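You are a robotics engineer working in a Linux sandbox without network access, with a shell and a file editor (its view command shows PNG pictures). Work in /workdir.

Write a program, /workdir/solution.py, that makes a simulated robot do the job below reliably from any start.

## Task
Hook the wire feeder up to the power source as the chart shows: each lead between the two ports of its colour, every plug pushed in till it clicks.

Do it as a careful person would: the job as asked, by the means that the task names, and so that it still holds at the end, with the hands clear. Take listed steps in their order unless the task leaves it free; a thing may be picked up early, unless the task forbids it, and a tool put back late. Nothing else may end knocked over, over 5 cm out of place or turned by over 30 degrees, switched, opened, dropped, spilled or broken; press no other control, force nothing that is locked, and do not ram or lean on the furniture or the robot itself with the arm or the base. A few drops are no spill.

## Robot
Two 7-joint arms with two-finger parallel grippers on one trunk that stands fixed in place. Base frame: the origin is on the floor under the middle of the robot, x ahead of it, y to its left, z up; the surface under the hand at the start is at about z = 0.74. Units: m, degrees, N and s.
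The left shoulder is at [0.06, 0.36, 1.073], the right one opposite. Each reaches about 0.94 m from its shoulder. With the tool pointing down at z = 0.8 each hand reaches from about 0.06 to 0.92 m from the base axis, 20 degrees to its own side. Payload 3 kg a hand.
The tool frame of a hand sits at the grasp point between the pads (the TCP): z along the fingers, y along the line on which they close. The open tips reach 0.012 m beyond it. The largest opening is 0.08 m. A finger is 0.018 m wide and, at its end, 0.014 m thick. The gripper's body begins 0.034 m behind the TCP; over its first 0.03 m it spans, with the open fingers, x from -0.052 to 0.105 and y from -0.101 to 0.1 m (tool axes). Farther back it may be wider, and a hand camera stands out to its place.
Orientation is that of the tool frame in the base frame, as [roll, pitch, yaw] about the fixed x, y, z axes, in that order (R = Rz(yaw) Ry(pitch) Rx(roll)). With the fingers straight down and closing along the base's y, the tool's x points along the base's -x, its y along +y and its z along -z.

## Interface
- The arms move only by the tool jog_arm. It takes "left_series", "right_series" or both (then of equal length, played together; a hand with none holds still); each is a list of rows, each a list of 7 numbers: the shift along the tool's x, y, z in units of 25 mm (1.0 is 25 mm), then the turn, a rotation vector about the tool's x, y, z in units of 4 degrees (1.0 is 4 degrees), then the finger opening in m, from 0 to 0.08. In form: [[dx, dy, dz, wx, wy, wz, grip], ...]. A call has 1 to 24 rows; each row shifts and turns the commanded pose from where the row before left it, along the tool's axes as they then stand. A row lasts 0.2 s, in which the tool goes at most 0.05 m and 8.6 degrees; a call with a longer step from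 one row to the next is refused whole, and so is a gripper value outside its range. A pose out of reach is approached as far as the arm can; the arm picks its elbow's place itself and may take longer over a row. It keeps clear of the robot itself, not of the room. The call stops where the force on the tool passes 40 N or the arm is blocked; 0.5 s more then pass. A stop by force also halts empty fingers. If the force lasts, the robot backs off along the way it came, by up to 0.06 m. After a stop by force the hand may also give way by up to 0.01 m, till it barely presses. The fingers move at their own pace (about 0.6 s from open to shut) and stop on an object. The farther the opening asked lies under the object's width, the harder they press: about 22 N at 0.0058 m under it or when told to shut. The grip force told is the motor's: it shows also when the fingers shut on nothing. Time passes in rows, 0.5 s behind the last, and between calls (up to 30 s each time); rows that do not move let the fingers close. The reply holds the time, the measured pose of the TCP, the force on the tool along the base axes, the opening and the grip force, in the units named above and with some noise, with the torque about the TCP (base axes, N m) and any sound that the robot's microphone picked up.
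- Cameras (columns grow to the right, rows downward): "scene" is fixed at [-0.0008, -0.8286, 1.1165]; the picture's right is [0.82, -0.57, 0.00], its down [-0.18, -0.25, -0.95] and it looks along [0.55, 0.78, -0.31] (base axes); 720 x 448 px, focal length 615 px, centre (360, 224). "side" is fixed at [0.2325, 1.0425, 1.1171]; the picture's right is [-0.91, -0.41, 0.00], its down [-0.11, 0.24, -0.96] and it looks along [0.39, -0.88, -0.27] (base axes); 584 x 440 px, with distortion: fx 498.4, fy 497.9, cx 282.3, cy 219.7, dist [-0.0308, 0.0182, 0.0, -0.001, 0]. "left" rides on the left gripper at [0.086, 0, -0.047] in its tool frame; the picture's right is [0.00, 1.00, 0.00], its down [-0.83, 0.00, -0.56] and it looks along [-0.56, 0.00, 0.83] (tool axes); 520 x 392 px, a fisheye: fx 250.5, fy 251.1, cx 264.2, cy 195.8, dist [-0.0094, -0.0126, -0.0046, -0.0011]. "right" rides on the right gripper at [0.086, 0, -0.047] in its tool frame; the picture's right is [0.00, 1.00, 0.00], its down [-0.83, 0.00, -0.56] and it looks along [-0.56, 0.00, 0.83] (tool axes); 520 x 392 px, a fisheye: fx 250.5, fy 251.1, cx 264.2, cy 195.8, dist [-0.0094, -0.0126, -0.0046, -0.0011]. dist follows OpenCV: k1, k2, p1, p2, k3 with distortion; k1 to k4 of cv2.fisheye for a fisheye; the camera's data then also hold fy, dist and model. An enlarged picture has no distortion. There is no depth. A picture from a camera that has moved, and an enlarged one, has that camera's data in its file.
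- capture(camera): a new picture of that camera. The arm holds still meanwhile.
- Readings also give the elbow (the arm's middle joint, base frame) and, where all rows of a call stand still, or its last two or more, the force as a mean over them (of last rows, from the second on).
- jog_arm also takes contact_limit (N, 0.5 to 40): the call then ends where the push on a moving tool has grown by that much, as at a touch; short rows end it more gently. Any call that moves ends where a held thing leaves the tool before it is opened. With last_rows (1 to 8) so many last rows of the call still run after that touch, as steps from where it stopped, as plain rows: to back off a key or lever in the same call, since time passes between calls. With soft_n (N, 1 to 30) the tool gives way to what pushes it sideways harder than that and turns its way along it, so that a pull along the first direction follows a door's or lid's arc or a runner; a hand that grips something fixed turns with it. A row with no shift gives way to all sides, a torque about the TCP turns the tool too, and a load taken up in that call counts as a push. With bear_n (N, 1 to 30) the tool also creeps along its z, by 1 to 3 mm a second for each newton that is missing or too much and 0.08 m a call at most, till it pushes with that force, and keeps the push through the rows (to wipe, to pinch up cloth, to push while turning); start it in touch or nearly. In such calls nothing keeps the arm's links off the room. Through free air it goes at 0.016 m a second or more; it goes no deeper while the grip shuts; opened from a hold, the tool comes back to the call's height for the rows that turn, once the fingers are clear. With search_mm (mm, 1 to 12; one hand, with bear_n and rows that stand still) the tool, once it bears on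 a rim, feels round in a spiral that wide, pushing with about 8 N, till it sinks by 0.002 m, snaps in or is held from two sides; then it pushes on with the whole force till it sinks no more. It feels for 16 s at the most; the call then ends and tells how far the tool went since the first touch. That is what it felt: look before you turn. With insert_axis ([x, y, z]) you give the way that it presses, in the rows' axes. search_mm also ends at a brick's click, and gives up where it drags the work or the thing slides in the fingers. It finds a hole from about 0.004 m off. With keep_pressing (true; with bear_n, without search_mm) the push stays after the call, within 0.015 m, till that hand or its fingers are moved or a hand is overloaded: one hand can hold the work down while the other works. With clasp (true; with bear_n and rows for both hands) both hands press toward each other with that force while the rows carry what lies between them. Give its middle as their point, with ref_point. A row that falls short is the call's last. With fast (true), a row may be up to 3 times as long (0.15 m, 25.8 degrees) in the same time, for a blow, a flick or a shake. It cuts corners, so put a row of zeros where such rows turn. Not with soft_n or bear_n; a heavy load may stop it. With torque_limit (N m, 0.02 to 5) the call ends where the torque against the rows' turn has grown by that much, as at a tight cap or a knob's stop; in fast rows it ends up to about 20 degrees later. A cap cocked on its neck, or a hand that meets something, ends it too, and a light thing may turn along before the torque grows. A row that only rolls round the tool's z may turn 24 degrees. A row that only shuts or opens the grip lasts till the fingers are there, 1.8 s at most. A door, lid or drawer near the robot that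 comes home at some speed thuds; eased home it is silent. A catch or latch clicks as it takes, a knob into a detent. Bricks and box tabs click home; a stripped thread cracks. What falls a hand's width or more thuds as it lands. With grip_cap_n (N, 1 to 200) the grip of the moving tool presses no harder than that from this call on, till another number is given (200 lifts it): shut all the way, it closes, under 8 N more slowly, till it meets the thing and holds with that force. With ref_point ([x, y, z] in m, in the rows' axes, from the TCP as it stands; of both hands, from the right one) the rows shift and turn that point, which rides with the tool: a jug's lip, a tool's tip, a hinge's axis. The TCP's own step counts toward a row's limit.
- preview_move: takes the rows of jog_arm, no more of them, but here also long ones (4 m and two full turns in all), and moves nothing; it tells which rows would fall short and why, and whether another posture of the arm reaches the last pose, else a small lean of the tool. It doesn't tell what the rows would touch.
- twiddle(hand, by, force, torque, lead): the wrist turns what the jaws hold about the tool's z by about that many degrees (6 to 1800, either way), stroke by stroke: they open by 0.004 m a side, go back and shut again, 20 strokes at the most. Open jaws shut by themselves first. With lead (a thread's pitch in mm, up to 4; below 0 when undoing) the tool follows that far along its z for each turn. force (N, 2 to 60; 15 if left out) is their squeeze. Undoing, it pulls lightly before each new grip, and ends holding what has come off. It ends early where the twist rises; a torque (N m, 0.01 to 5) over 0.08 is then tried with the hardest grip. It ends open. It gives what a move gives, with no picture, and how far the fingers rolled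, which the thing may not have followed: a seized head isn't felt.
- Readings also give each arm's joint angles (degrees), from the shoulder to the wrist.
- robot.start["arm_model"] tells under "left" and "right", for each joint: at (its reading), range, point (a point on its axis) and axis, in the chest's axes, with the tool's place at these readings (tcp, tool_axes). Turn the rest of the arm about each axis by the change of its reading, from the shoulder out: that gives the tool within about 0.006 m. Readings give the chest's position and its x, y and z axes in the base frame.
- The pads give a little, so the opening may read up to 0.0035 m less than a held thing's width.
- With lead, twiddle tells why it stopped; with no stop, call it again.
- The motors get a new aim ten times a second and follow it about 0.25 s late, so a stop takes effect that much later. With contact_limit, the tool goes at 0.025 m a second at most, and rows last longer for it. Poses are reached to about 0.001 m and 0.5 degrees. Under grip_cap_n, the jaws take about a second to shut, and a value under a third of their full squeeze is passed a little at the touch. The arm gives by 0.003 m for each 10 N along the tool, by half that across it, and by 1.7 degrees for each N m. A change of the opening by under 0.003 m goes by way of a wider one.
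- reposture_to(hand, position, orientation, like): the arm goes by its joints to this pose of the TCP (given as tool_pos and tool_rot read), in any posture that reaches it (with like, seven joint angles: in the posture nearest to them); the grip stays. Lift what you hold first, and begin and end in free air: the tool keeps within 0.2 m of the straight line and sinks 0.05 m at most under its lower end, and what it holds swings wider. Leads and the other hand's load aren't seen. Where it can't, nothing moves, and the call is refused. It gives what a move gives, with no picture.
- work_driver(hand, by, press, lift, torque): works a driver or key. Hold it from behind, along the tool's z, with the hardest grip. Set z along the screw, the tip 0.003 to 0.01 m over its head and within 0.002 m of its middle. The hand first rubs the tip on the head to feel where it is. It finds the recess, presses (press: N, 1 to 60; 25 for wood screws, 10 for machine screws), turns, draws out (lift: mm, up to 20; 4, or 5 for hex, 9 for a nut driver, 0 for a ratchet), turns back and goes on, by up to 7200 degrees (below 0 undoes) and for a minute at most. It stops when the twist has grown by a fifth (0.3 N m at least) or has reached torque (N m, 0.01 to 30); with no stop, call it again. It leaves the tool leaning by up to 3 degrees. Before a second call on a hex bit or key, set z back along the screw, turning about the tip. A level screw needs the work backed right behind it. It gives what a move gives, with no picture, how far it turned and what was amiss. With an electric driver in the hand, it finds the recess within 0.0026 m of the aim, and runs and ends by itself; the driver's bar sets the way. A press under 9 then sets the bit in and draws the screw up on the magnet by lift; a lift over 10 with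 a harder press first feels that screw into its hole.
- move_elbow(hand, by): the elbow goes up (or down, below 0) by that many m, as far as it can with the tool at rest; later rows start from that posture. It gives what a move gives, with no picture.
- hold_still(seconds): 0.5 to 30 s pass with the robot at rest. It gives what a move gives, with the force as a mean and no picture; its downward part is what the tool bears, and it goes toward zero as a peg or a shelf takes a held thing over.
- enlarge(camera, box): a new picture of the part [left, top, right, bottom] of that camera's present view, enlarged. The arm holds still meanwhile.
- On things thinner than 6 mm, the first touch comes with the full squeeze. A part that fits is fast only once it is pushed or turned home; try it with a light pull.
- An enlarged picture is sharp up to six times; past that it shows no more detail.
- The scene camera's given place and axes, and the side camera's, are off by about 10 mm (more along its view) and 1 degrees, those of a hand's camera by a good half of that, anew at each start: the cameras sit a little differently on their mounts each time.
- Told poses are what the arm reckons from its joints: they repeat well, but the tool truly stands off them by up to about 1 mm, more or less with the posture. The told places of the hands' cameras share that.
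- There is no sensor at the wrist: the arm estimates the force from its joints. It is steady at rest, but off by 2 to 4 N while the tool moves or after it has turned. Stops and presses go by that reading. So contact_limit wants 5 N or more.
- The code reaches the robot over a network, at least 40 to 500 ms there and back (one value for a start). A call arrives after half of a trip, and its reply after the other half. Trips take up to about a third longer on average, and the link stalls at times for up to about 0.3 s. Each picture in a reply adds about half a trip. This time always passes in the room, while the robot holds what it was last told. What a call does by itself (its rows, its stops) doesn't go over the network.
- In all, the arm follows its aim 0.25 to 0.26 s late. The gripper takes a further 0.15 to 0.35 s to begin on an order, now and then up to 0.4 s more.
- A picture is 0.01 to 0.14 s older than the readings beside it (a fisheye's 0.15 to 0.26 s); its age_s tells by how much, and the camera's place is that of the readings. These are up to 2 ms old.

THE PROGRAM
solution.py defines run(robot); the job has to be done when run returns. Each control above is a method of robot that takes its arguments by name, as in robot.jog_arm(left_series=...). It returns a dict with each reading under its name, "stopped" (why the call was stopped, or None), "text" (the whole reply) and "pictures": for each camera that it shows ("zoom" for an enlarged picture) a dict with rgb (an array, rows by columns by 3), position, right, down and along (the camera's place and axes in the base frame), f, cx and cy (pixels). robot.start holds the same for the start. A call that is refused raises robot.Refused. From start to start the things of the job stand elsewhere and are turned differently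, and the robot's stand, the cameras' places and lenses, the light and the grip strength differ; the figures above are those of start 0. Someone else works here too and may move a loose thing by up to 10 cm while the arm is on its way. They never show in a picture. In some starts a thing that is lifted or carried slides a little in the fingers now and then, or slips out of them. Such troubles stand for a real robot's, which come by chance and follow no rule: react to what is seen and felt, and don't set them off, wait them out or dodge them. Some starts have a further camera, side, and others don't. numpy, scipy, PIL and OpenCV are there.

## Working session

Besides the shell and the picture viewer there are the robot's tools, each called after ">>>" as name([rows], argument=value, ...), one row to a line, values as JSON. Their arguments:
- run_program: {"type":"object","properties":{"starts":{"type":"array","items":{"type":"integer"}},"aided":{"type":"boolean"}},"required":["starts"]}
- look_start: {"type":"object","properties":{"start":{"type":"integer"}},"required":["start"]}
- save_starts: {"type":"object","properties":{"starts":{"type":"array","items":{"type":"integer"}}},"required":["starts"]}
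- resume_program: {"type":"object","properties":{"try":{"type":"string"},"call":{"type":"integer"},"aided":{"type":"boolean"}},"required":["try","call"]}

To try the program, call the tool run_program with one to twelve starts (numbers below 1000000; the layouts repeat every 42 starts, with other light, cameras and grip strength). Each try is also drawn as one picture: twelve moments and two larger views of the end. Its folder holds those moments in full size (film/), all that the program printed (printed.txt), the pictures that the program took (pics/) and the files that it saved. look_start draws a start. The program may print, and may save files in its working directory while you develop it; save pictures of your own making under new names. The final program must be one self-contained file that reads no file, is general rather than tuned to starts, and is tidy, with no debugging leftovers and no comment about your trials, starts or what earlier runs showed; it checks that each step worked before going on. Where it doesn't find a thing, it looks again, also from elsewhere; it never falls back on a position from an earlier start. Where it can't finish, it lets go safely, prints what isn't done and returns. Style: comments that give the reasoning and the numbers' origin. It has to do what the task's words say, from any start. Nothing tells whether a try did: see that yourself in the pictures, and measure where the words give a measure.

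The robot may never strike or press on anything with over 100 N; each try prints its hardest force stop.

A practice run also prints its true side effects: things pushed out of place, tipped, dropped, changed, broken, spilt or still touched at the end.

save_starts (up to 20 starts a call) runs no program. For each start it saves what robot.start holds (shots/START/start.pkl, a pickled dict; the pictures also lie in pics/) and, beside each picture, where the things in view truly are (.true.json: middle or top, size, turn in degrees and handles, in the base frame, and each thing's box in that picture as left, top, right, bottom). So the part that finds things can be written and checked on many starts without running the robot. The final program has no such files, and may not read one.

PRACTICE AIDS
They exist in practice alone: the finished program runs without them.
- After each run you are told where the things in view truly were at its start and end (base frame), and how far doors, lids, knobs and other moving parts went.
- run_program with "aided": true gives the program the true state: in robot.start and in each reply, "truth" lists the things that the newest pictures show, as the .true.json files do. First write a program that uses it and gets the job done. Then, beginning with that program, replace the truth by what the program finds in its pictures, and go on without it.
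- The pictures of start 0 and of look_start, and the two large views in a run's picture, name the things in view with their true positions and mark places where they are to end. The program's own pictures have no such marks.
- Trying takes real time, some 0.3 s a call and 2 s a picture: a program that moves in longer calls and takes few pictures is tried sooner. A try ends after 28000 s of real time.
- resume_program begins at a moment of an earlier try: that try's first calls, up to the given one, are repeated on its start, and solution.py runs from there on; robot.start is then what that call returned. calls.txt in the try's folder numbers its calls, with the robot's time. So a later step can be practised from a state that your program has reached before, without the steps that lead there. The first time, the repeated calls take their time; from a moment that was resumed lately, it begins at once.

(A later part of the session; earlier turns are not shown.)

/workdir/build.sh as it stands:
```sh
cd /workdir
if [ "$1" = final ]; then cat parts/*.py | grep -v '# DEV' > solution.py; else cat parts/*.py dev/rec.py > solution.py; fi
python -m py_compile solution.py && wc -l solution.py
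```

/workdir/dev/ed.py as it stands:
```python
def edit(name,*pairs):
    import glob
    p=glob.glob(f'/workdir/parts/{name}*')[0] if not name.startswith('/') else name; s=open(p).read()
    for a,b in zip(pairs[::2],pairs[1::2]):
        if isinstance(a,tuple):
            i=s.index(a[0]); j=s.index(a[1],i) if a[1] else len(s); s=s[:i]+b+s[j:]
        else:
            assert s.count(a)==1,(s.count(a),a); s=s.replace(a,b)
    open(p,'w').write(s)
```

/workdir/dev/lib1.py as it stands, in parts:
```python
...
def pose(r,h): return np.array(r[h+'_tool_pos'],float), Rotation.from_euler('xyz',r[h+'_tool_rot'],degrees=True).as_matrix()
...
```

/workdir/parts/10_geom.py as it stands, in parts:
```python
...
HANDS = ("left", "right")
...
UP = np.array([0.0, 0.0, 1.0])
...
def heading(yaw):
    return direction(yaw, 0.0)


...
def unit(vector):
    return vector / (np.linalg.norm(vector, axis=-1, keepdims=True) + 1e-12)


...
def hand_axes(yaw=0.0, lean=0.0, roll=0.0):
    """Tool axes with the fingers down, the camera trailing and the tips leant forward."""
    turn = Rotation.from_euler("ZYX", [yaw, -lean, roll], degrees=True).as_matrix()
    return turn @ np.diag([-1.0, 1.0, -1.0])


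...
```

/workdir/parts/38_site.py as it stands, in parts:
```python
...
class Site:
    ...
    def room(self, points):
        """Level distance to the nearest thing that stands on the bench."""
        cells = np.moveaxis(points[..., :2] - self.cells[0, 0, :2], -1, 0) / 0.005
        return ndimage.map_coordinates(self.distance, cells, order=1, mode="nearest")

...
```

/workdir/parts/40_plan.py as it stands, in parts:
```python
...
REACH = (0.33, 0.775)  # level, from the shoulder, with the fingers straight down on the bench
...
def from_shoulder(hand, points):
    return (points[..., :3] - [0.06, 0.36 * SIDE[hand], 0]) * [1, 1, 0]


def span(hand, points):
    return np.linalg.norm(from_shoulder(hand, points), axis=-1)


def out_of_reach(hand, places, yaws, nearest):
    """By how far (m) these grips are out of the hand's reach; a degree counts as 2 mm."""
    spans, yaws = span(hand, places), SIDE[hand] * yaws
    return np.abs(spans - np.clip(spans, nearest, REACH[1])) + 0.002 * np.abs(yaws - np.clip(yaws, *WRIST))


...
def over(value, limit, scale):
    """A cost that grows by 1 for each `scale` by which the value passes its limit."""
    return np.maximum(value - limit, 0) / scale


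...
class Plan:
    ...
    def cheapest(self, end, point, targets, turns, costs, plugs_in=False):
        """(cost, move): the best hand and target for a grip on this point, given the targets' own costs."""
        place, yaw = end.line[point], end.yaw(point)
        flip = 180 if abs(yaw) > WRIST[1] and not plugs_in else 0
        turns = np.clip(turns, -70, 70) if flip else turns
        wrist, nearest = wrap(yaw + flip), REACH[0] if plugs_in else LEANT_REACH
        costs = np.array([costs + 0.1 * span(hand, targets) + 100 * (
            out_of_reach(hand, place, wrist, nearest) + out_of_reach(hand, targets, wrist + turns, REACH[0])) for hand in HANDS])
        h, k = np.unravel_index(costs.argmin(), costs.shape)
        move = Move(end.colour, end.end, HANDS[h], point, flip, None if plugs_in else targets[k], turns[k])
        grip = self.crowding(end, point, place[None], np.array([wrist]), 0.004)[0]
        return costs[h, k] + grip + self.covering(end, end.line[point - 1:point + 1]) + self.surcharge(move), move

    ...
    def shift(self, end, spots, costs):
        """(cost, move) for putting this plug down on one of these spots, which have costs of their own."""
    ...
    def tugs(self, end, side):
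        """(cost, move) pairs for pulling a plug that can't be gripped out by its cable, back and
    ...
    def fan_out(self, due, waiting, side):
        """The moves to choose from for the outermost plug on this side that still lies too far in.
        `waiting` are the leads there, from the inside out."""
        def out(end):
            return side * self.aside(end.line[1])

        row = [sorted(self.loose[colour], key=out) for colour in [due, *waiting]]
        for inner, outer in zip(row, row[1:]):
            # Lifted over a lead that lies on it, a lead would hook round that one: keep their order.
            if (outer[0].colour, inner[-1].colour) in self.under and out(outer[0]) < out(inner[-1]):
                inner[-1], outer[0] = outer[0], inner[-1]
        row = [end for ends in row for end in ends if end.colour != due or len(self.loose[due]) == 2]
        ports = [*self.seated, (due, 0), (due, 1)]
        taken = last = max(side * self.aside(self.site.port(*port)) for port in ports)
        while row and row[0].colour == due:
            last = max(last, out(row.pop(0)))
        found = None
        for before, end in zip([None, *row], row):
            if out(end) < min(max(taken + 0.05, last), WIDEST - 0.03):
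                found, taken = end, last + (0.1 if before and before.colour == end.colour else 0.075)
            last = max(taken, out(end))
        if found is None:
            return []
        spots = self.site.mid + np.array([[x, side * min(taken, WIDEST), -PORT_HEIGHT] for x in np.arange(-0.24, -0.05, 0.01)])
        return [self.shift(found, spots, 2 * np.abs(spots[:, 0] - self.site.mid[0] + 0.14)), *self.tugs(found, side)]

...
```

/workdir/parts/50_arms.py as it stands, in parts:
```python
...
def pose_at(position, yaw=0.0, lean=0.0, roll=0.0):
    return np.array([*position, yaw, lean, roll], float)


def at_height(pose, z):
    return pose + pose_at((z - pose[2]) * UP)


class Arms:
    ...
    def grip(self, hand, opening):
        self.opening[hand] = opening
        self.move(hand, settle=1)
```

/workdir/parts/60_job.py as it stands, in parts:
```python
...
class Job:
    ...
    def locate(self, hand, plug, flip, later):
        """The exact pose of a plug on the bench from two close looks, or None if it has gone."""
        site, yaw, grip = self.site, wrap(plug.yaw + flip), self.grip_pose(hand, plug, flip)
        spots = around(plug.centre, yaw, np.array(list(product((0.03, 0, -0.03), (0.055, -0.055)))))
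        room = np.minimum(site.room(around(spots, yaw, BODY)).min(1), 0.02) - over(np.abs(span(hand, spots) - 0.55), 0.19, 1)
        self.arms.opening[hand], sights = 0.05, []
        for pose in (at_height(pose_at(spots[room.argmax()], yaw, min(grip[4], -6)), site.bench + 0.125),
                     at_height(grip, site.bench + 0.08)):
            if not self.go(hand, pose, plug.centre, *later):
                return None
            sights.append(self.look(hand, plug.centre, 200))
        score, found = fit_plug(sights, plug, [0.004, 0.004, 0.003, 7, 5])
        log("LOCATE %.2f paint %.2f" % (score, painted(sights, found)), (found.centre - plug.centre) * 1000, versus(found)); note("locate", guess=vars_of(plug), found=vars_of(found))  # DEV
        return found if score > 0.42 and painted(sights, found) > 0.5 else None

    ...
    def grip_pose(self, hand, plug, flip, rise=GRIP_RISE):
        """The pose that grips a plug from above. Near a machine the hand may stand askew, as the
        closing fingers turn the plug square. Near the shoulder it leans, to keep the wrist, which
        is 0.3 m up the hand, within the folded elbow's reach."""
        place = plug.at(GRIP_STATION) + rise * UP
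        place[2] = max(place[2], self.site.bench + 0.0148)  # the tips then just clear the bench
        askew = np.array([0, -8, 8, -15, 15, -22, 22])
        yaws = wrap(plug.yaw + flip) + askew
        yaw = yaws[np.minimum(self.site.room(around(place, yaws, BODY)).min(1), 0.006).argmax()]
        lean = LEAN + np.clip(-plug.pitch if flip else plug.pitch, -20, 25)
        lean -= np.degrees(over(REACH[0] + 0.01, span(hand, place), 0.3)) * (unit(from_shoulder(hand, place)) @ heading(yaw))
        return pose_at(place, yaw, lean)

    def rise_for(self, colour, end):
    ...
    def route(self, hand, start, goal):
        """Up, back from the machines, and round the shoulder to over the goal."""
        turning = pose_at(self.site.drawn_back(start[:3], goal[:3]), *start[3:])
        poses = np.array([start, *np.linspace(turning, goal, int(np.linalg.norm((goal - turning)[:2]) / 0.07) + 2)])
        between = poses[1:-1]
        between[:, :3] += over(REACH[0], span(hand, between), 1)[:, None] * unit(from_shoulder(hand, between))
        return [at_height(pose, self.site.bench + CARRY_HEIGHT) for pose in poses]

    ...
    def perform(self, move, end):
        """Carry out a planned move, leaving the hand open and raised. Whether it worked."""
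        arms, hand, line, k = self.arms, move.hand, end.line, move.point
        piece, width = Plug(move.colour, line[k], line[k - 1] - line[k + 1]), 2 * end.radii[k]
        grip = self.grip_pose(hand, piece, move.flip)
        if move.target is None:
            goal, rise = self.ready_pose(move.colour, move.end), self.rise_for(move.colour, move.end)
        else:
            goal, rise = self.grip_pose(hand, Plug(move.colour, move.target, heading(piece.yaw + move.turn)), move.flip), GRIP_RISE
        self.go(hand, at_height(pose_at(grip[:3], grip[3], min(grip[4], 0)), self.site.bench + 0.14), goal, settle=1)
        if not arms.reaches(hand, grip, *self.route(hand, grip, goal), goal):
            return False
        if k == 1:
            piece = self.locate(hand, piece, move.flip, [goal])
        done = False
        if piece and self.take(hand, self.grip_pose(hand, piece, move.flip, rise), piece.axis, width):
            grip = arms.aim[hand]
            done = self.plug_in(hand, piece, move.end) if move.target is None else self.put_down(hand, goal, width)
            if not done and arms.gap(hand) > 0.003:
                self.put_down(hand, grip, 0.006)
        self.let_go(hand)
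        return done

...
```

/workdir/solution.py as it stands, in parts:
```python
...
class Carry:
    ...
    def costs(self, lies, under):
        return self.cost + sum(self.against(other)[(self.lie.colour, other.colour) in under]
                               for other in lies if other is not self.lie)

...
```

View /tmp/a.png

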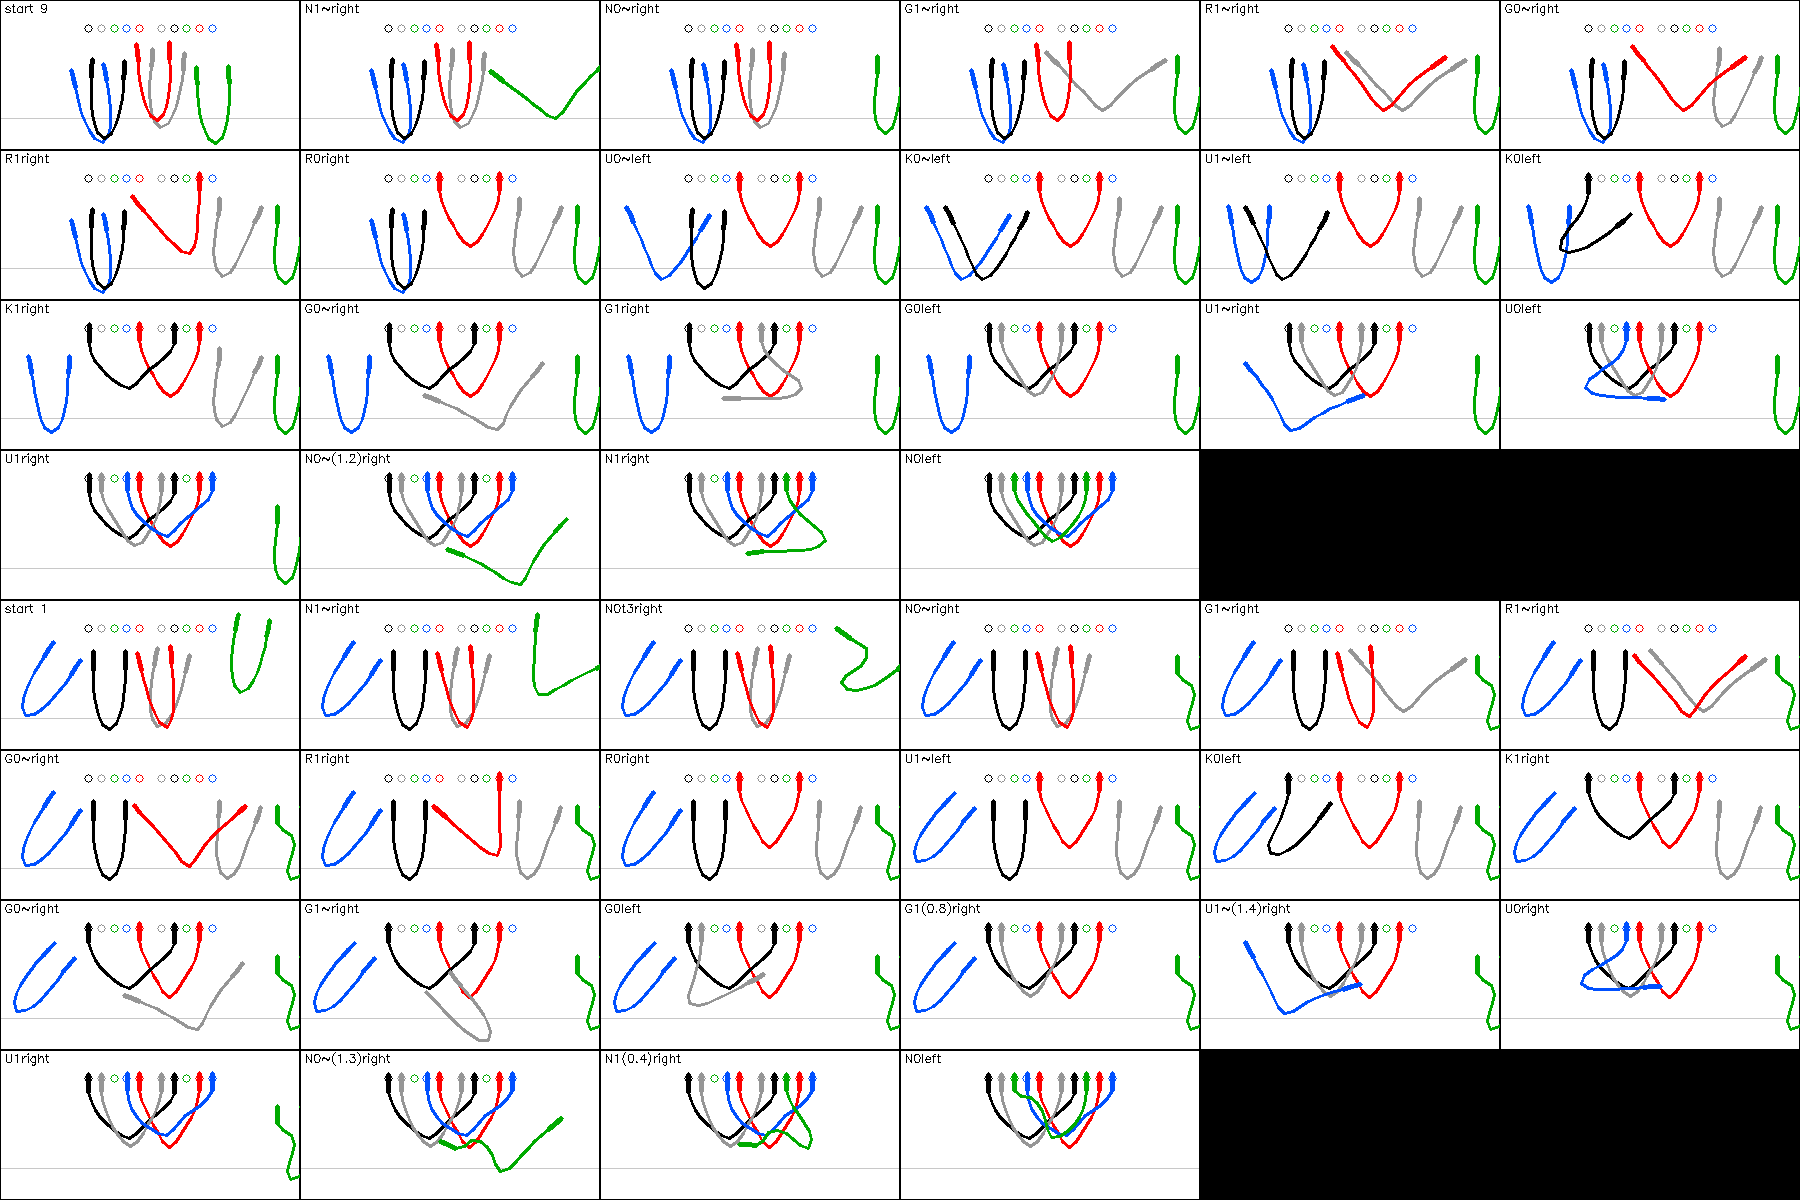

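```bash
cd /workdir/dev; python - <<'E'
from ed import edit
edit('60','''        lean -= np.degrees(over(REACH[0] + 0.01, span(hand, place), 0.3)) * (unit(from_shoulder(hand, place)) @ heading(yaw))
        return pose_at(place, yaw, lean)
''','''        tilt = over(REACH[0] + 0.01, span(hand, place), 0.3) * heading([yaw, yaw + 90]) @ unit(from_shoulder(hand, place))
        return pose_at(place + 0.015 * abs(tilt[1]) * UP, yaw, *([lean, 0] - np.degrees(tilt)))
''','''        between[:, :3] += over(REACH[0], span(hand, between), 1)[:, None] * unit(from_shoulder(hand, between))
''','''        wrists = np.array([pose[:3] - 0.3 * hand_axes(*pose[3:])[:, 2] for pose in between])
        between[:, :3] += over(0.31, span(hand, wrists), 1)[:, None] * unit(from_shoulder(hand, wrists))
''',
'pose_at(spots[room.argmax()], yaw, min(grip[4], -6))','pose_at(spots[room.argmax()], yaw, min(grip[4], -6), grip[5])',
'at_height(pose_at(grip[:3], grip[3], min(grip[4], 0)), self.site.bench + 0.14)','at_height(grip, self.site.bench + 0.14)')
edit('40','out_of_reach(hand, targets, wrist + turns, REACH[0])','out_of_reach(hand, targets, wrist + turns, nearest)',
'costs + 0.1 * span(hand, targets) + 100','costs + over(REACH[0], span(hand, targets), 0.4) + 0.05 * (span(hand, place) + span(hand, targets)) + 100',
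'''        return [self.shift(found, spots, 2 * np.abs(spots[:, 0] - self.site.mid[0] + 0.14)), *self.tugs(found, side)]''',
'''        costs = 2 * np.abs(spots[:, 0] - self.site.mid[0] + 0.14) + sum(over(0.39, span(hand, spots), 0.1) for hand in HANDS)
        return [self.shift(found, spots, costs - costs.min()), *self.tugs(found, side)]''')
E
python t_plan2.py 1 16 13; cd ..; bash build.sh
```

```text
1 20 6s N1~ N0t3 N0~ G1~ R1~ G0~ R1 R0 U1~ K0 K1 G0~(1.4) G1 G0 U1~(1.5) U0 U1(0.5) N0~(1.3) N1(0.4) N0
16 22 8s N1~ N0~ G1~ R1~ G0t4 G0~ R1 R0 K0 K1 G0~(1.4) G1 G0 U1t6 U1t3 U1~(1.4) U0 U1 N0~(1.3) N1~ N0 N1
13 22 7s K0~ N1~ N0t3 N0~ G1~ G0~ K1t3 K1~ R1 R0 K0 K1 G0~ G1 G0 U1t3 U1~ U0 U1 N0~ N1 N0
1415 solution.py
```

>>> run_program(starts=[0,1,3,7,8,9,12,15,16,18], aided=true)

```text
start 0: the program ran to its end; ended at 1029 s after 694 calls; force stops 0; side effects: none; picture: runs/011_start0/film.png
truly, at the start (base frame, m): blue water hose middle [0.369, 0.22, 0.744]; blue plug middle [0.505, 0.276, 0.749], turned -93.0 degrees; blue plug middle [0.5, 0.152, 0.749], turned -93.0 degrees; black welding cable middle [0.358, 0.043, 0.743]; black plug middle [0.494, 0.097, 0.752], turned -94.0 degrees; black plug middle [0.487, -0.027, 0.753], turned -93.0 degrees; red water hose middle [0.471, -0.033, 0.745]; red plug middle [0.602, 0.037, 0.749], turned -87.0 degrees; red plug middle [0.609, -0.087, 0.749], turned -87.0 degrees; grey control lead middle [0.418, -0.223, 0.745]; grey plug middle [0.519, -0.118, 0.751], turned -69.0 degrees; grey plug middle [0.563, -0.234, 0.751], turned -69.0 degrees; green gas hose middle [0.373, -0.302, 0.747]; green plug middle [0.516, -0.325, 0.749], turned -127.0 degrees; green plug middle [0.449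, -0.432, 0.749], turned -122.0 degrees; power source middle [0.874, 0.132, 0.886], turned -88.0 degrees
truly, at the end (base frame, m): blue water hose middle [0.561, -0.094, 0.77]; blue plug middle [0.666, 0.074, 0.784], turned -88.0 degrees; blue plug middle [0.665, -0.257, 0.784], turned -90.0 degrees; black welding cable middle [0.559, 0.055, 0.764]; black plug middle [0.656, 0.221, 0.784], turned -88.0 degrees; black plug middle [0.661, -0.11, 0.784], turned -91.0 degrees; red water hose middle [0.544, -0.093, 0.758]; red plug middle [0.668, 0.025, 0.784], turned -88.0 degrees; red plug middle [0.665, -0.208, 0.784], turned -90.0 degrees; grey control lead middle [0.539, 0.052, 0.763]; grey plug middle [0.658, 0.172, 0.784], turned -87.0 degrees; grey plug middle [0.661, -0.061, 0.784], turned -90.0 degrees; green gas hose middle [0.548, -0.017, 0.774]; green plug middle [0.663, 0.123, 0.784], turned -88.0 degrees; green plug middle [0.664, -0.159, 0.784], turned 90.0 degrees
All ten plugs have clicked into the ports of their colours.

start 1: the program ran to its end; ended at 932 s after 612 calls; force stops 0; side effects: none; picture: runs/011_start1/film.png
truly, at the start (base frame, m): blue water hose middle [0.297, 0.302, 0.745]; blue plug middle [0.443, 0.28, 0.749], turned -123.0 degrees; blue plug middle [0.375, 0.176, 0.749], turned -123.0 degrees; black welding cable middle [0.267, 0.047, 0.746]; black plug middle [0.401, 0.11, 0.752], turned -90.0 degrees; black plug middle [0.402, -0.014, 0.752], turned -90.0 degrees; red water hose middle [0.276, -0.155, 0.749]; red plug middle [0.396, -0.069, 0.749], turned -77.0 degrees; red plug middle [0.421, -0.19, 0.749], turned -84.0 degrees; grey control lead middle [0.272, -0.163, 0.745];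 grey plug middle [0.414, -0.131, 0.751], turned -101.0 degrees; grey plug middle [0.387, -0.253, 0.751], turned -102.0 degrees; green gas hose middle [0.403, -0.479, 0.745]; green plug middle [0.546, -0.442, 0.749], turned -100.0 degrees; green plug middle [0.523, -0.564, 0.749], turned -100.0 degrees; power source middle [0.719, 0.029, 0.886], turned -90.0 degrees
truly, at the end (base frame, m): blue water hose middle [0.419, -0.188, 0.769]; blue plug middle [0.509, -0.021, 0.784], turned -89.0 degrees; blue plug middle [0.536, -0.353, 0.784], turned -93.0 degrees; black welding cable middle [0.423, -0.041, 0.767]; black plug middle [0.504, 0.125, 0.784], turned -89.0 degrees; black plug middle [0.54, -0.205, 0.784], turned -94.0 degrees; red water hose middle [0.403, -0.192, 0.758]; red plug middle [0.51, -0.07, 0.784], turned -89.0 degrees; red plug middle [0.539, -0.304, 0.784], turned -93.0 degrees; grey control lead middle [0.404, -0.048, 0.764]; grey plug middle [0.505, 0.077, 0.784], turned -89.0 degrees; grey plug middle [0.543, -0.157, 0.784], turned -93.0 degrees; green gas hose middle [0.409, -0.12, 0.768]; green plug middle [0.508, 0.028, 0.784], turned -89.0 degrees; green plug middle [0.541, -0.255, 0.784], turned -93.0 degrees; hook-up chart middle [0.704, 0.422, 0.847], turned -106.0 degrees
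All ten plugs have clicked into the ports of their colours.

start 3: the program ran to its end; ended at 944 s after 627 calls; force stops 0; side effects: none; picture: runs/011_start3/film.png
truly, at the start (base frame, m): blue water hose middle [0.313, 0.227, 0.741]; blue plug middle [0.454, 0.268, 0.749], turned -98.0 degrees; blue plug middle [0.436, 0.145, 0.749], turned -98.0 degrees; black welding cable middle [0.321, 0.135, 0.745]; black plug middle [0.449, 0.211, 0.752], turned -83.0 degrees; black plug middle [0.46, 0.088, 0.752], turned -85.0 degrees; red water hose middle [0.415, -0.009, 0.745]; red plug middle [0.549, 0.055, 0.749], turned -89.0 degrees; red plug middle [0.55, -0.069, 0.749], turned -89.0 degrees; grey control lead middle [0.428, -0.215, 0.745]; grey plug middle [0.556, -0.144, 0.751], turned -86.0 degrees; grey plug middle [0.563, -0.269, 0.751], turned -84.0 degrees; green gas hose middle [0.489, -0.34, 0.746]; green plug middle [0.634, -0.358, 0.749], turned -121.0 degrees; green plug middle [0.569, -0.464, 0.749], turned -122.0 degrees; power source middle [0.825, 0.119, 0.886], turned -90.0 degrees
truly, at the end (base frame, m): blue water hose middle [0.52, -0.069, 0.782]; blue plug middle [0.615, 0.07, 0.784], turned 90.0 degrees; blue plug middle [0.609, -0.26, 0.784], turned 86.0 degrees; black welding cable middle [0.513, 0.048, 0.773]; black plug middle [0.611, 0.216, 0.784], turned -89.0 degrees; black plug middle [0.614, -0.113, 0.784], turned -94.0 degrees; red water hose middle [0.49, -0.09, 0.76]; red plug middle [0.615, 0.021, 0.784], turned -90.0 degrees; red plug middle [0.612, -0.211, 0.784], turned -94.0 degrees; grey control lead middle [0.505, 0.02, 0.784]; grey plug middle [0.611, 0.168, 0.784], turned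 -89.0 degrees; grey plug middle [0.617, -0.064, 0.784], turned -93.0 degrees; green gas hose middle [0.516, -0.04, 0.77]; green plug middle [0.614, -0.162, 0.784], turned -93.0 degrees; green plug middle [0.614, 0.119, 0.784], turned -89.0 degrees
All ten plugs have clicked into the ports of their colours.

start 7: the program ran to its end; ended at 842 s after 576 calls; force stops 0; side effects: none; picture: runs/011_start7/film.png
truly, at the start (base frame, m): blue water hose middle [0.463, 0.132, 0.745]; blue plug middle [0.57, 0.235, 0.749], turned -71.0 degrees; blue plug middle [0.611, 0.118, 0.749], turned -71.0 degrees; black welding cable middle [0.453, -0.086, 0.748]; black plug middle [0.599, -0.052, 0.752], turned -96.0 degrees; black plug middle [0.571, -0.171, 0.752], turned -101.0 degrees; red water hose middle [0.501, -0.13, 0.745]; red plug middle [0.649, -0.106, 0.749], turned -105.0 degrees; red plug middle [0.612, -0.225, 0.749], turned -105.0 degrees; grey control lead middle [0.48, -0.354, 0.745]; grey plug middle [0.609, -0.286, 0.751], turned -88.0 degrees; grey plug middle [0.614, -0.41, 0.751], turned -88.0 degrees; green gas hose middle [0.643, -0.575, 0.745]; green plug middle [0.751, -0.476, 0.749], turned -72.0 degrees; green plug middle [0.789, -0.594, 0.749], turned -72.0 degrees
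truly, at the end (base frame, m): blue water hose middle [0.609, -0.243, 0.771]; blue plug middle [0.715, -0.08, 0.784], turned -89.0 degrees; blue plug middle [0.715, -0.407, 0.784], turned -90.0 degrees; black welding cable middle [0.611, -0.096, 0.765]; black plug middle [0.711, 0.066, 0.784], turned -89.0 degrees; black plug middle [0.711, -0.26, 0.784], turned -91.0 degrees; red water hose middle [0.592, -0.244, 0.758]; red plug middle [0.715, -0.129, 0.784], turned -90.0 degrees; red plug middle [0.715, -0.358, 0.784], turned -90.0 degrees; grey control lead middle [0.59, -0.098, 0.763]; grey plug middle [0.711, 0.018, 0.784], turned -90.0 degrees; grey plug middle [0.711, -0.211, 0.784], turned -90.0 degrees; green gas hose middle [0.597, -0.171, 0.769]; green plug middle [0.714, -0.031, 0.784], turned -90.0 degrees; green plug middle [0.714, -0.309, 0.784], turned -91.0 degrees
All ten plugs have clicked into the ports of their colours.

start 8: the program ran to its end; ended at 835 s after 578 calls; force stops 0; side effects: none; picture: runs/011_start8/film.png
truly, at the start (base frame, m): blue water hose middle [0.412, 0.441, 0.743]; blue plug middle [0.559, 0.423, 0.749], turned -122.0 degrees; blue plug middle [0.494, 0.317, 0.749], turned -122.0 degrees; black welding cable middle [0.469, 0.181, 0.746]; black plug middle [0.585, 0.272, 0.752], turned -76.0 degrees; black plug middle [0.614, 0.152, 0.752], turned -76.0 degrees; red water hose middle [0.521, 0.046, 0.746]; red plug middle [0.659, 0.1, 0.749], turned -94.0 degrees; red plug middle [0.651, -0.024, 0.749], turned -94.0 degrees; grey control lead middle [0.487, -0.058, 0.745]; grey plug middle [0.607, 0.024, 0.751], turned -81.0 degrees; grey plug middle [0.627, -0.099, 0.751],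 turned -81.0 degrees; green gas hose middle [0.49, -0.395, 0.745]; green plug middle [0.606, -0.304, 0.749], turned -77.0 degrees; green plug middle [0.634, -0.425, 0.749], turned -77.0 degrees; wire feeder middle [0.947, -0.123, 0.866], turned -94.0 degrees
truly, at the end (base frame, m): blue water hose middle [0.61, -0.042, 0.768]; blue plug middle [0.7, 0.123, 0.784], turned -89.0 degrees; blue plug middle [0.73, -0.204, 0.784], turned -94.0 degrees; black welding cable middle [0.614, 0.105, 0.767]; black plug middle [0.693, 0.27, 0.784], turned -88.0 degrees; black plug middle [0.738, -0.057, 0.784], turned -95.0 degrees; red water hose middle [0.596, -0.046, 0.758]; red plug middle [0.701, 0.074, 0.784], turned -89.0 degrees; red plug middle [0.734, -0.155, 0.784], turned -95.0 degrees; grey control lead middle [0.598, 0.097, 0.764]; grey plug middle [0.694, 0.221, 0.784], turned -89.0 degrees; grey plug middle [0.742, -0.008, 0.784], turned -95.0 degrees; green gas hose middle [0.601, 0.026, 0.768]; green plug middle [0.698, 0.172, 0.784], turned -89.0 degrees; green plug middle [0.737, -0.106, 0.784], turned -95.0 degrees
All ten plugs have clicked into the ports of their colours.

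start 9: the program ran to its end; ended at 897 s after 580 calls; force stops 0; side effects: none; picture: runs/011_start9/film.png
truly, at the start (base frame, m): blue water hose middle [0.288, 0.141, 0.744]; blue plug middle [0.408, 0.227, 0.749], turned -79.0 degrees; blue plug middle [0.432, 0.105, 0.749], turned -79.0 degrees; black welding cable middle [0.311, 0.099, 0.747]; black plug middle [0.448, 0.156, 0.752], turned -93.0 degrees; black plug middle [0.441, 0.032, 0.752], turned -93.0 degrees; red water hose middle [0.377, -0.092, 0.747]; red plug middle [0.508, -0.019, 0.749], turned -86.0 degrees; red plug middle [0.514, -0.143, 0.749], turned -88.0 degrees; grey control lead middle [0.348, -0.12, 0.745]; grey plug middle [0.486, -0.075, 0.751], turned -96.0 degrees; grey plug middle [0.471, -0.198, 0.751], turned -96.0 degrees; green gas hose middle [0.287, -0.314, 0.744]; green plug middle [0.418, -0.247, 0.749], turned -88.0 degrees; green plug middle [0.423, -0.371, 0.749], turned -88.0 degrees; power source middle [0.796, 0.081, 0.886], turned -87.0 degrees
truly, at the end (base frame, m): blue water hose middle [0.497, -0.11, 0.776]; blue plug middle [0.588, 0.022, 0.784], turned 92.0 degrees; blue plug middle [0.576, -0.305, 0.784], turned 84.0 degrees; black welding cable middle [0.485, -0.007, 0.769]; black plug middle [0.577, 0.168, 0.784], turned -86.0 degrees; black plug middle [0.583, -0.158, 0.784], turned -95.0 degrees; red water hose middle [0.461, -0.138, 0.759]; red plug middle [0.59, -0.027, 0.784], turned -87.0 degrees; red plug middle [0.58, -0.256, 0.784], turned -94.0 degrees; grey control lead middle [0.478, -0.031, 0.769]; grey plug middle [0.579, 0.119, 0.784], turned -86.0 degrees; grey plug middle [0.586, -0.11, 0.783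], turned -94.0 degrees; green gas hose middle [0.465, -0.07, 0.775]; green plug middle [0.585, 0.071, 0.784], turned -88.0 degrees; green plug middle [0.582, -0.208, 0.784], turned -94.0 degrees; hook-up chart middle [0.676, 0.465, 0.847], turned -98.0 degrees
All ten plugs have clicked into the ports of their colours.

start 12: the program ran to its end; ended at 866 s after 534 calls; force stops 0; side effects: none; picture: runs/011_start12/film.png
truly, at the start (base frame, m): blue water hose middle [0.454, 0.268, 0.745]; blue plug middle [0.581, 0.343, 0.749], turned -84.0 degrees; blue plug middle [0.594, 0.22, 0.749], turned -84.0 degrees; black welding cable middle [0.337, 0.098, 0.746]; black plug middle [0.485, 0.108, 0.752], turned -111.0 degrees; black plug middle [0.44, -0.007, 0.752], turned -111.0 degrees; red water hose middle [0.417, -0.102, 0.745]; red plug middle [0.552, -0.039, 0.749], turned -90.0 degrees; red plug middle [0.552, -0.163, 0.749], turned -90.0 degrees; grey control lead middle [0.384, -0.277, 0.745]; grey plug middle [0.52, -0.225, 0.751], turned -94.0 degrees; grey plug middle [0.511, -0.349, 0.751], turned -94.0 degrees; green gas hose middle [0.4, -0.352, 0.746]; green plug middle [0.535, -0.292, 0.749], turned -91.0 degrees; green plug middle [0.533, -0.416, 0.749], turned -91.0 degrees; power source middle [0.825, 0.019, 0.886], turned -90.0 degrees
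truly, at the end (base frame, m): blue water hose middle [0.502, -0.186, 0.769]; blue plug middle [0.615, -0.03, 0.784], turned -90.0 degrees; blue plug middle [0.603, -0.357, 0.784], turned -99.0 degrees; black welding cable middle [0.514, -0.042, 0.765]; black plug middle [0.611, 0.117, 0.784], turned -89.0 degrees; black plug middle [0.622, -0.211, 0.784], turned -99.0 degrees; red water hose middle [0.49, -0.187, 0.758]; red plug middle [0.615, -0.079, 0.784], turned -90.0 degrees; red plug middle [0.61, -0.309, 0.784], turned -99.0 degrees; grey control lead middle [0.499, -0.048, 0.764]; grey plug middle [0.611, 0.068, 0.784], turned -90.0 degrees; grey plug middle [0.629, -0.163, 0.784], turned -99.0 degrees; green gas hose middle [0.498, -0.118, 0.768]; green plug middle [0.614, 0.019, 0.784], turned -90.0 degrees; green plug middle [0.617, -0.26, 0.784], turned -99.0 degrees
All ten plugs have clicked into the ports of their colours.

start 15: the program ran to its end; ended at 787 s after 516 calls; force stops 0; side effects: none; picture: runs/011_start15/film.png
truly, at the start (base frame, m): blue water hose middle [0.382, 0.493, 0.745]; blue plug middle [0.529, 0.481, 0.749], turned -119.0 degrees; blue plug middle [0.469, 0.373, 0.749], turned -119.0 degrees; black welding cable middle [0.313, 0.261, 0.746]; black plug middle [0.459, 0.243, 0.752], turned -122.0 degrees; black plug middle [0.394, 0.137, 0.752], turned -122.0 degrees; red water hose middle [0.377, 0.04, 0.745]; red plug middle [0.505, 0.12, 0.749], turned -86.0 degrees; red plug middle [0.513, -0.003, 0.749], turned -86.0 degrees; grey control lead middle [0.313, -0.116, 0.745]; grey plug middle [0.398, 0.002, 0.751], turned -61.0 degrees; grey plug middle [0.459, -0.106, 0.751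], turned -61.0 degrees; green gas hose middle [0.283, -0.362, 0.744]; green plug middle [0.405, -0.28, 0.749], turned -81.0 degrees; green plug middle [0.425, -0.402, 0.749], turned -81.0 degrees; hook-up chart middle [0.724, 0.53, 0.847], turned -97.0 degrees
truly, at the end (base frame, m): blue water hose middle [0.459, -0.042, 0.771]; blue plug middle [0.565, 0.12, 0.784], turned -90.0 degrees; blue plug middle [0.565, -0.207, 0.784], turned -90.0 degrees; black welding cable middle [0.461, 0.104, 0.764]; black plug middle [0.561, 0.266, 0.784], turned -89.0 degrees; black plug middle [0.561, -0.06, 0.784], turned -90.0 degrees; red water hose middle [0.443, -0.051, 0.758]; red plug middle [0.565, 0.071, 0.784], turned -90.0 degrees; red plug middle [0.565, -0.158, 0.784], turned -90.0 degrees; grey control lead middle [0.44, 0.102, 0.763]; grey plug middle [0.561, 0.218, 0.784], turned -90.0 degrees; grey plug middle [0.561, -0.011, 0.784], turned -90.0 degrees; green gas hose middle [0.447, 0.028, 0.769]; green plug middle [0.564, 0.169, 0.784], turned -90.0 degrees; green plug middle [0.564, -0.109, 0.784], turned -90.0 degrees
All ten plugs have clicked into the ports of their colours.

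start 16: the program ran to its end; ended at 1168 s after 668 calls; force stops 0; side effects: none; picture: runs/011_start16/film.png
truly, at the start (base frame, m): blue water hose middle [0.42, 0.372, 0.745]; blue plug middle [0.515, 0.485, 0.749], turned -65.0 degrees; blue plug middle [0.568, 0.373, 0.749], turned -65.0 degrees; black welding cable middle [0.299, 0.189, 0.746]; black plug middle [0.423, 0.269, 0.752], turned -82.0 degrees; black plug middle [0.44, 0.146, 0.752], turned -82.0 degrees; red water hose middle [0.313, 0.018, 0.747]; red plug middle [0.438, 0.097, 0.749], turned -85.0 degrees; red plug middle [0.455, -0.027, 0.749], turned -84.0 degrees; grey control lead middle [0.248, 0.016, 0.745]; grey plug middle [0.391, 0.042, 0.751], turned -103.0 degrees; grey plug middle [0.36, -0.078, 0.751], turned -105.0 degrees; green gas hose middle [0.356, -0.419, 0.745]; green plug middle [0.456, -0.311, 0.749], turned -68.0 degrees; green plug middle [0.503, -0.426, 0.749], turned -68.0 degrees; wire feeder middle [0.733, -0.112, 0.866], turned -91.0 degrees
truly, at the end (base frame, m): blue water hose middle [0.438, -0.02, 0.774]; blue plug middle [0.54, 0.126, 0.784], turned 93.0 degrees; blue plug middle [0.521, -0.207, 0.784], turned 88.0 degrees; black welding cable middle [0.425, 0.106, 0.763]; black plug middle [0.528, 0.272, 0.784], turned -86.0 degrees; black plug middle [0.519, -0.06, 0.784], turned -91.0 degrees; red water hose middle [0.41, -0.041, 0.759]; red plug middle [0.542, 0.077, 0.784], turned -87.0 degrees; red plug middle [0.522, -0.158, 0.784], turned -91.0 degrees; grey control lead middle [0.421, 0.072, 0.772]; grey plug middle [0.531, 0.224, 0.784], turned -87.0 degrees; grey plug middle [0.52, -0.011, 0.784], turned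 -91.0 degrees; green gas hose middle [0.414, 0.034, 0.767]; green plug middle [0.536, 0.175, 0.784], turned -87.0 degrees; green plug middle [0.522, -0.109, 0.784], turned -91.0 degrees; hook-up chart middle [0.652, 0.573, 0.847], turned -91.0 degrees
All ten plugs have clicked into the ports of their colours.

start 18: the program ran to its end; ended at 1110 s after 676 calls; force stops 0; side effects: none; picture: runs/011_start18/film.png
truly, at the start (base frame, m): blue water hose middle [0.437, 0.047, 0.745]; blue plug middle [0.563, 0.127, 0.749], turned -85.0 degrees; blue plug middle [0.576, 0.004, 0.749], turned -83.0 degrees; black welding cable middle [0.4, 0.021, 0.748]; black plug middle [0.539, 0.075, 0.752], turned -93.0 degrees; black plug middle [0.53, -0.048, 0.752], turned -94.0 degrees; red water hose middle [0.465, -0.187, 0.745]; red plug middle [0.588, -0.104, 0.749], turned -81.0 degrees; red plug middle [0.608, -0.227, 0.749], turned -81.0 degrees; grey control lead middle [0.418, -0.35, 0.745]; grey plug middle [0.541, -0.272, 0.751], turned -83.0 degrees; grey plug middle [0.556, -0.395, 0.751], turned -83.0 degrees; green gas hose middle [0.402, -0.569, 0.745]; green plug middle [0.494, -0.454, 0.749], turned -63.0 degrees; green plug middle [0.549, -0.565, 0.749], turned -63.0 degrees; wire feeder middle [0.864, -0.321, 0.866], turned -92.0 degrees
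truly, at the end (base frame, m): blue water hose middle [0.552, -0.241, 0.772]; blue plug middle [0.665, -0.08, 0.784], turned -90.0 degrees; blue plug middle [0.65, -0.41, 0.784], turned -92.0 degrees; black welding cable middle [0.558, -0.094, 0.764]; black plug middle [0.661, 0.067, 0.784], turned -89.0 degrees; black plug middle [0.652, -0.262, 0.784], turned -93.0 degrees; red water hose middle [0.536, -0.241, 0.759]; red plug middle [0.665, -0.129, 0.784], turned -90.0 degrees; red plug middle [0.652, -0.36, 0.784], turned -93.0 degrees; grey control lead middle [0.537, -0.096, 0.762]; grey plug middle [0.661, 0.018, 0.784], turned -90.0 degrees; grey plug middle [0.655, -0.213, 0.784], turned -93.0 degrees; green gas hose middle [0.542, -0.168, 0.767]; green plug middle [0.664, -0.031, 0.784], turned -90.0 degrees; green plug middle [0.653, -0.311, 0.784], turned -93.0 degrees
All ten plugs have clicked into the ports of their colours.
```

```bash
cd /workdir; ls; ls parts dev; cat build.sh; wc -l parts/* solution.py
```

```text
__pycache__
build.sh
dev
parts
pics
runs
shots
solution.py
start0
dev:
aided.py
cam0.py
col0.py
col1.py
ed.py
jaw_middle.txt
layouts.py
lib0.py
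lib1.py
mont.py
off.py
old010
rec.py
short.py
short.sh
show_held.py
show_plan.py
show_seq.py
show_surveys.py
t_all.py
t_bend.py
t_bias.py
t_cal.py
t_dims.py
t_final.py
t_fit.py
t_held.py
t_ik.py
t_jump.py
t_lead.py
t_model.py
t_moved.py
t_plan.py
t_plan2.py
t_survey.py
t_w.py
t_zoom.py
truth.py
v_lay.py

parts:
10_geom.py
15_plugs.py
20_ports.py
30_sight.py
35_fit.py
38_site.py
40_plan.py
50_arms.py
60_job.py
cd /workdir
if [ "$1" = final ]; then cat parts/*.py | grep -v '# DEV' > solution.py; else cat parts/*.py dev/rec.py > solution.py; fi
python -m py_compile solution.py && wc -l solution.py
   106 parts/10_geom.py
    32 parts/15_plugs.py
   107 parts/20_ports.py
   186 parts/30_sight.py
   103 parts/35_fit.py
    78 parts/38_site.py
   226 parts/40_plan.py
    98 parts/50_arms.py
   429 parts/60_job.py
  1415 solution.py
  2780 total
```

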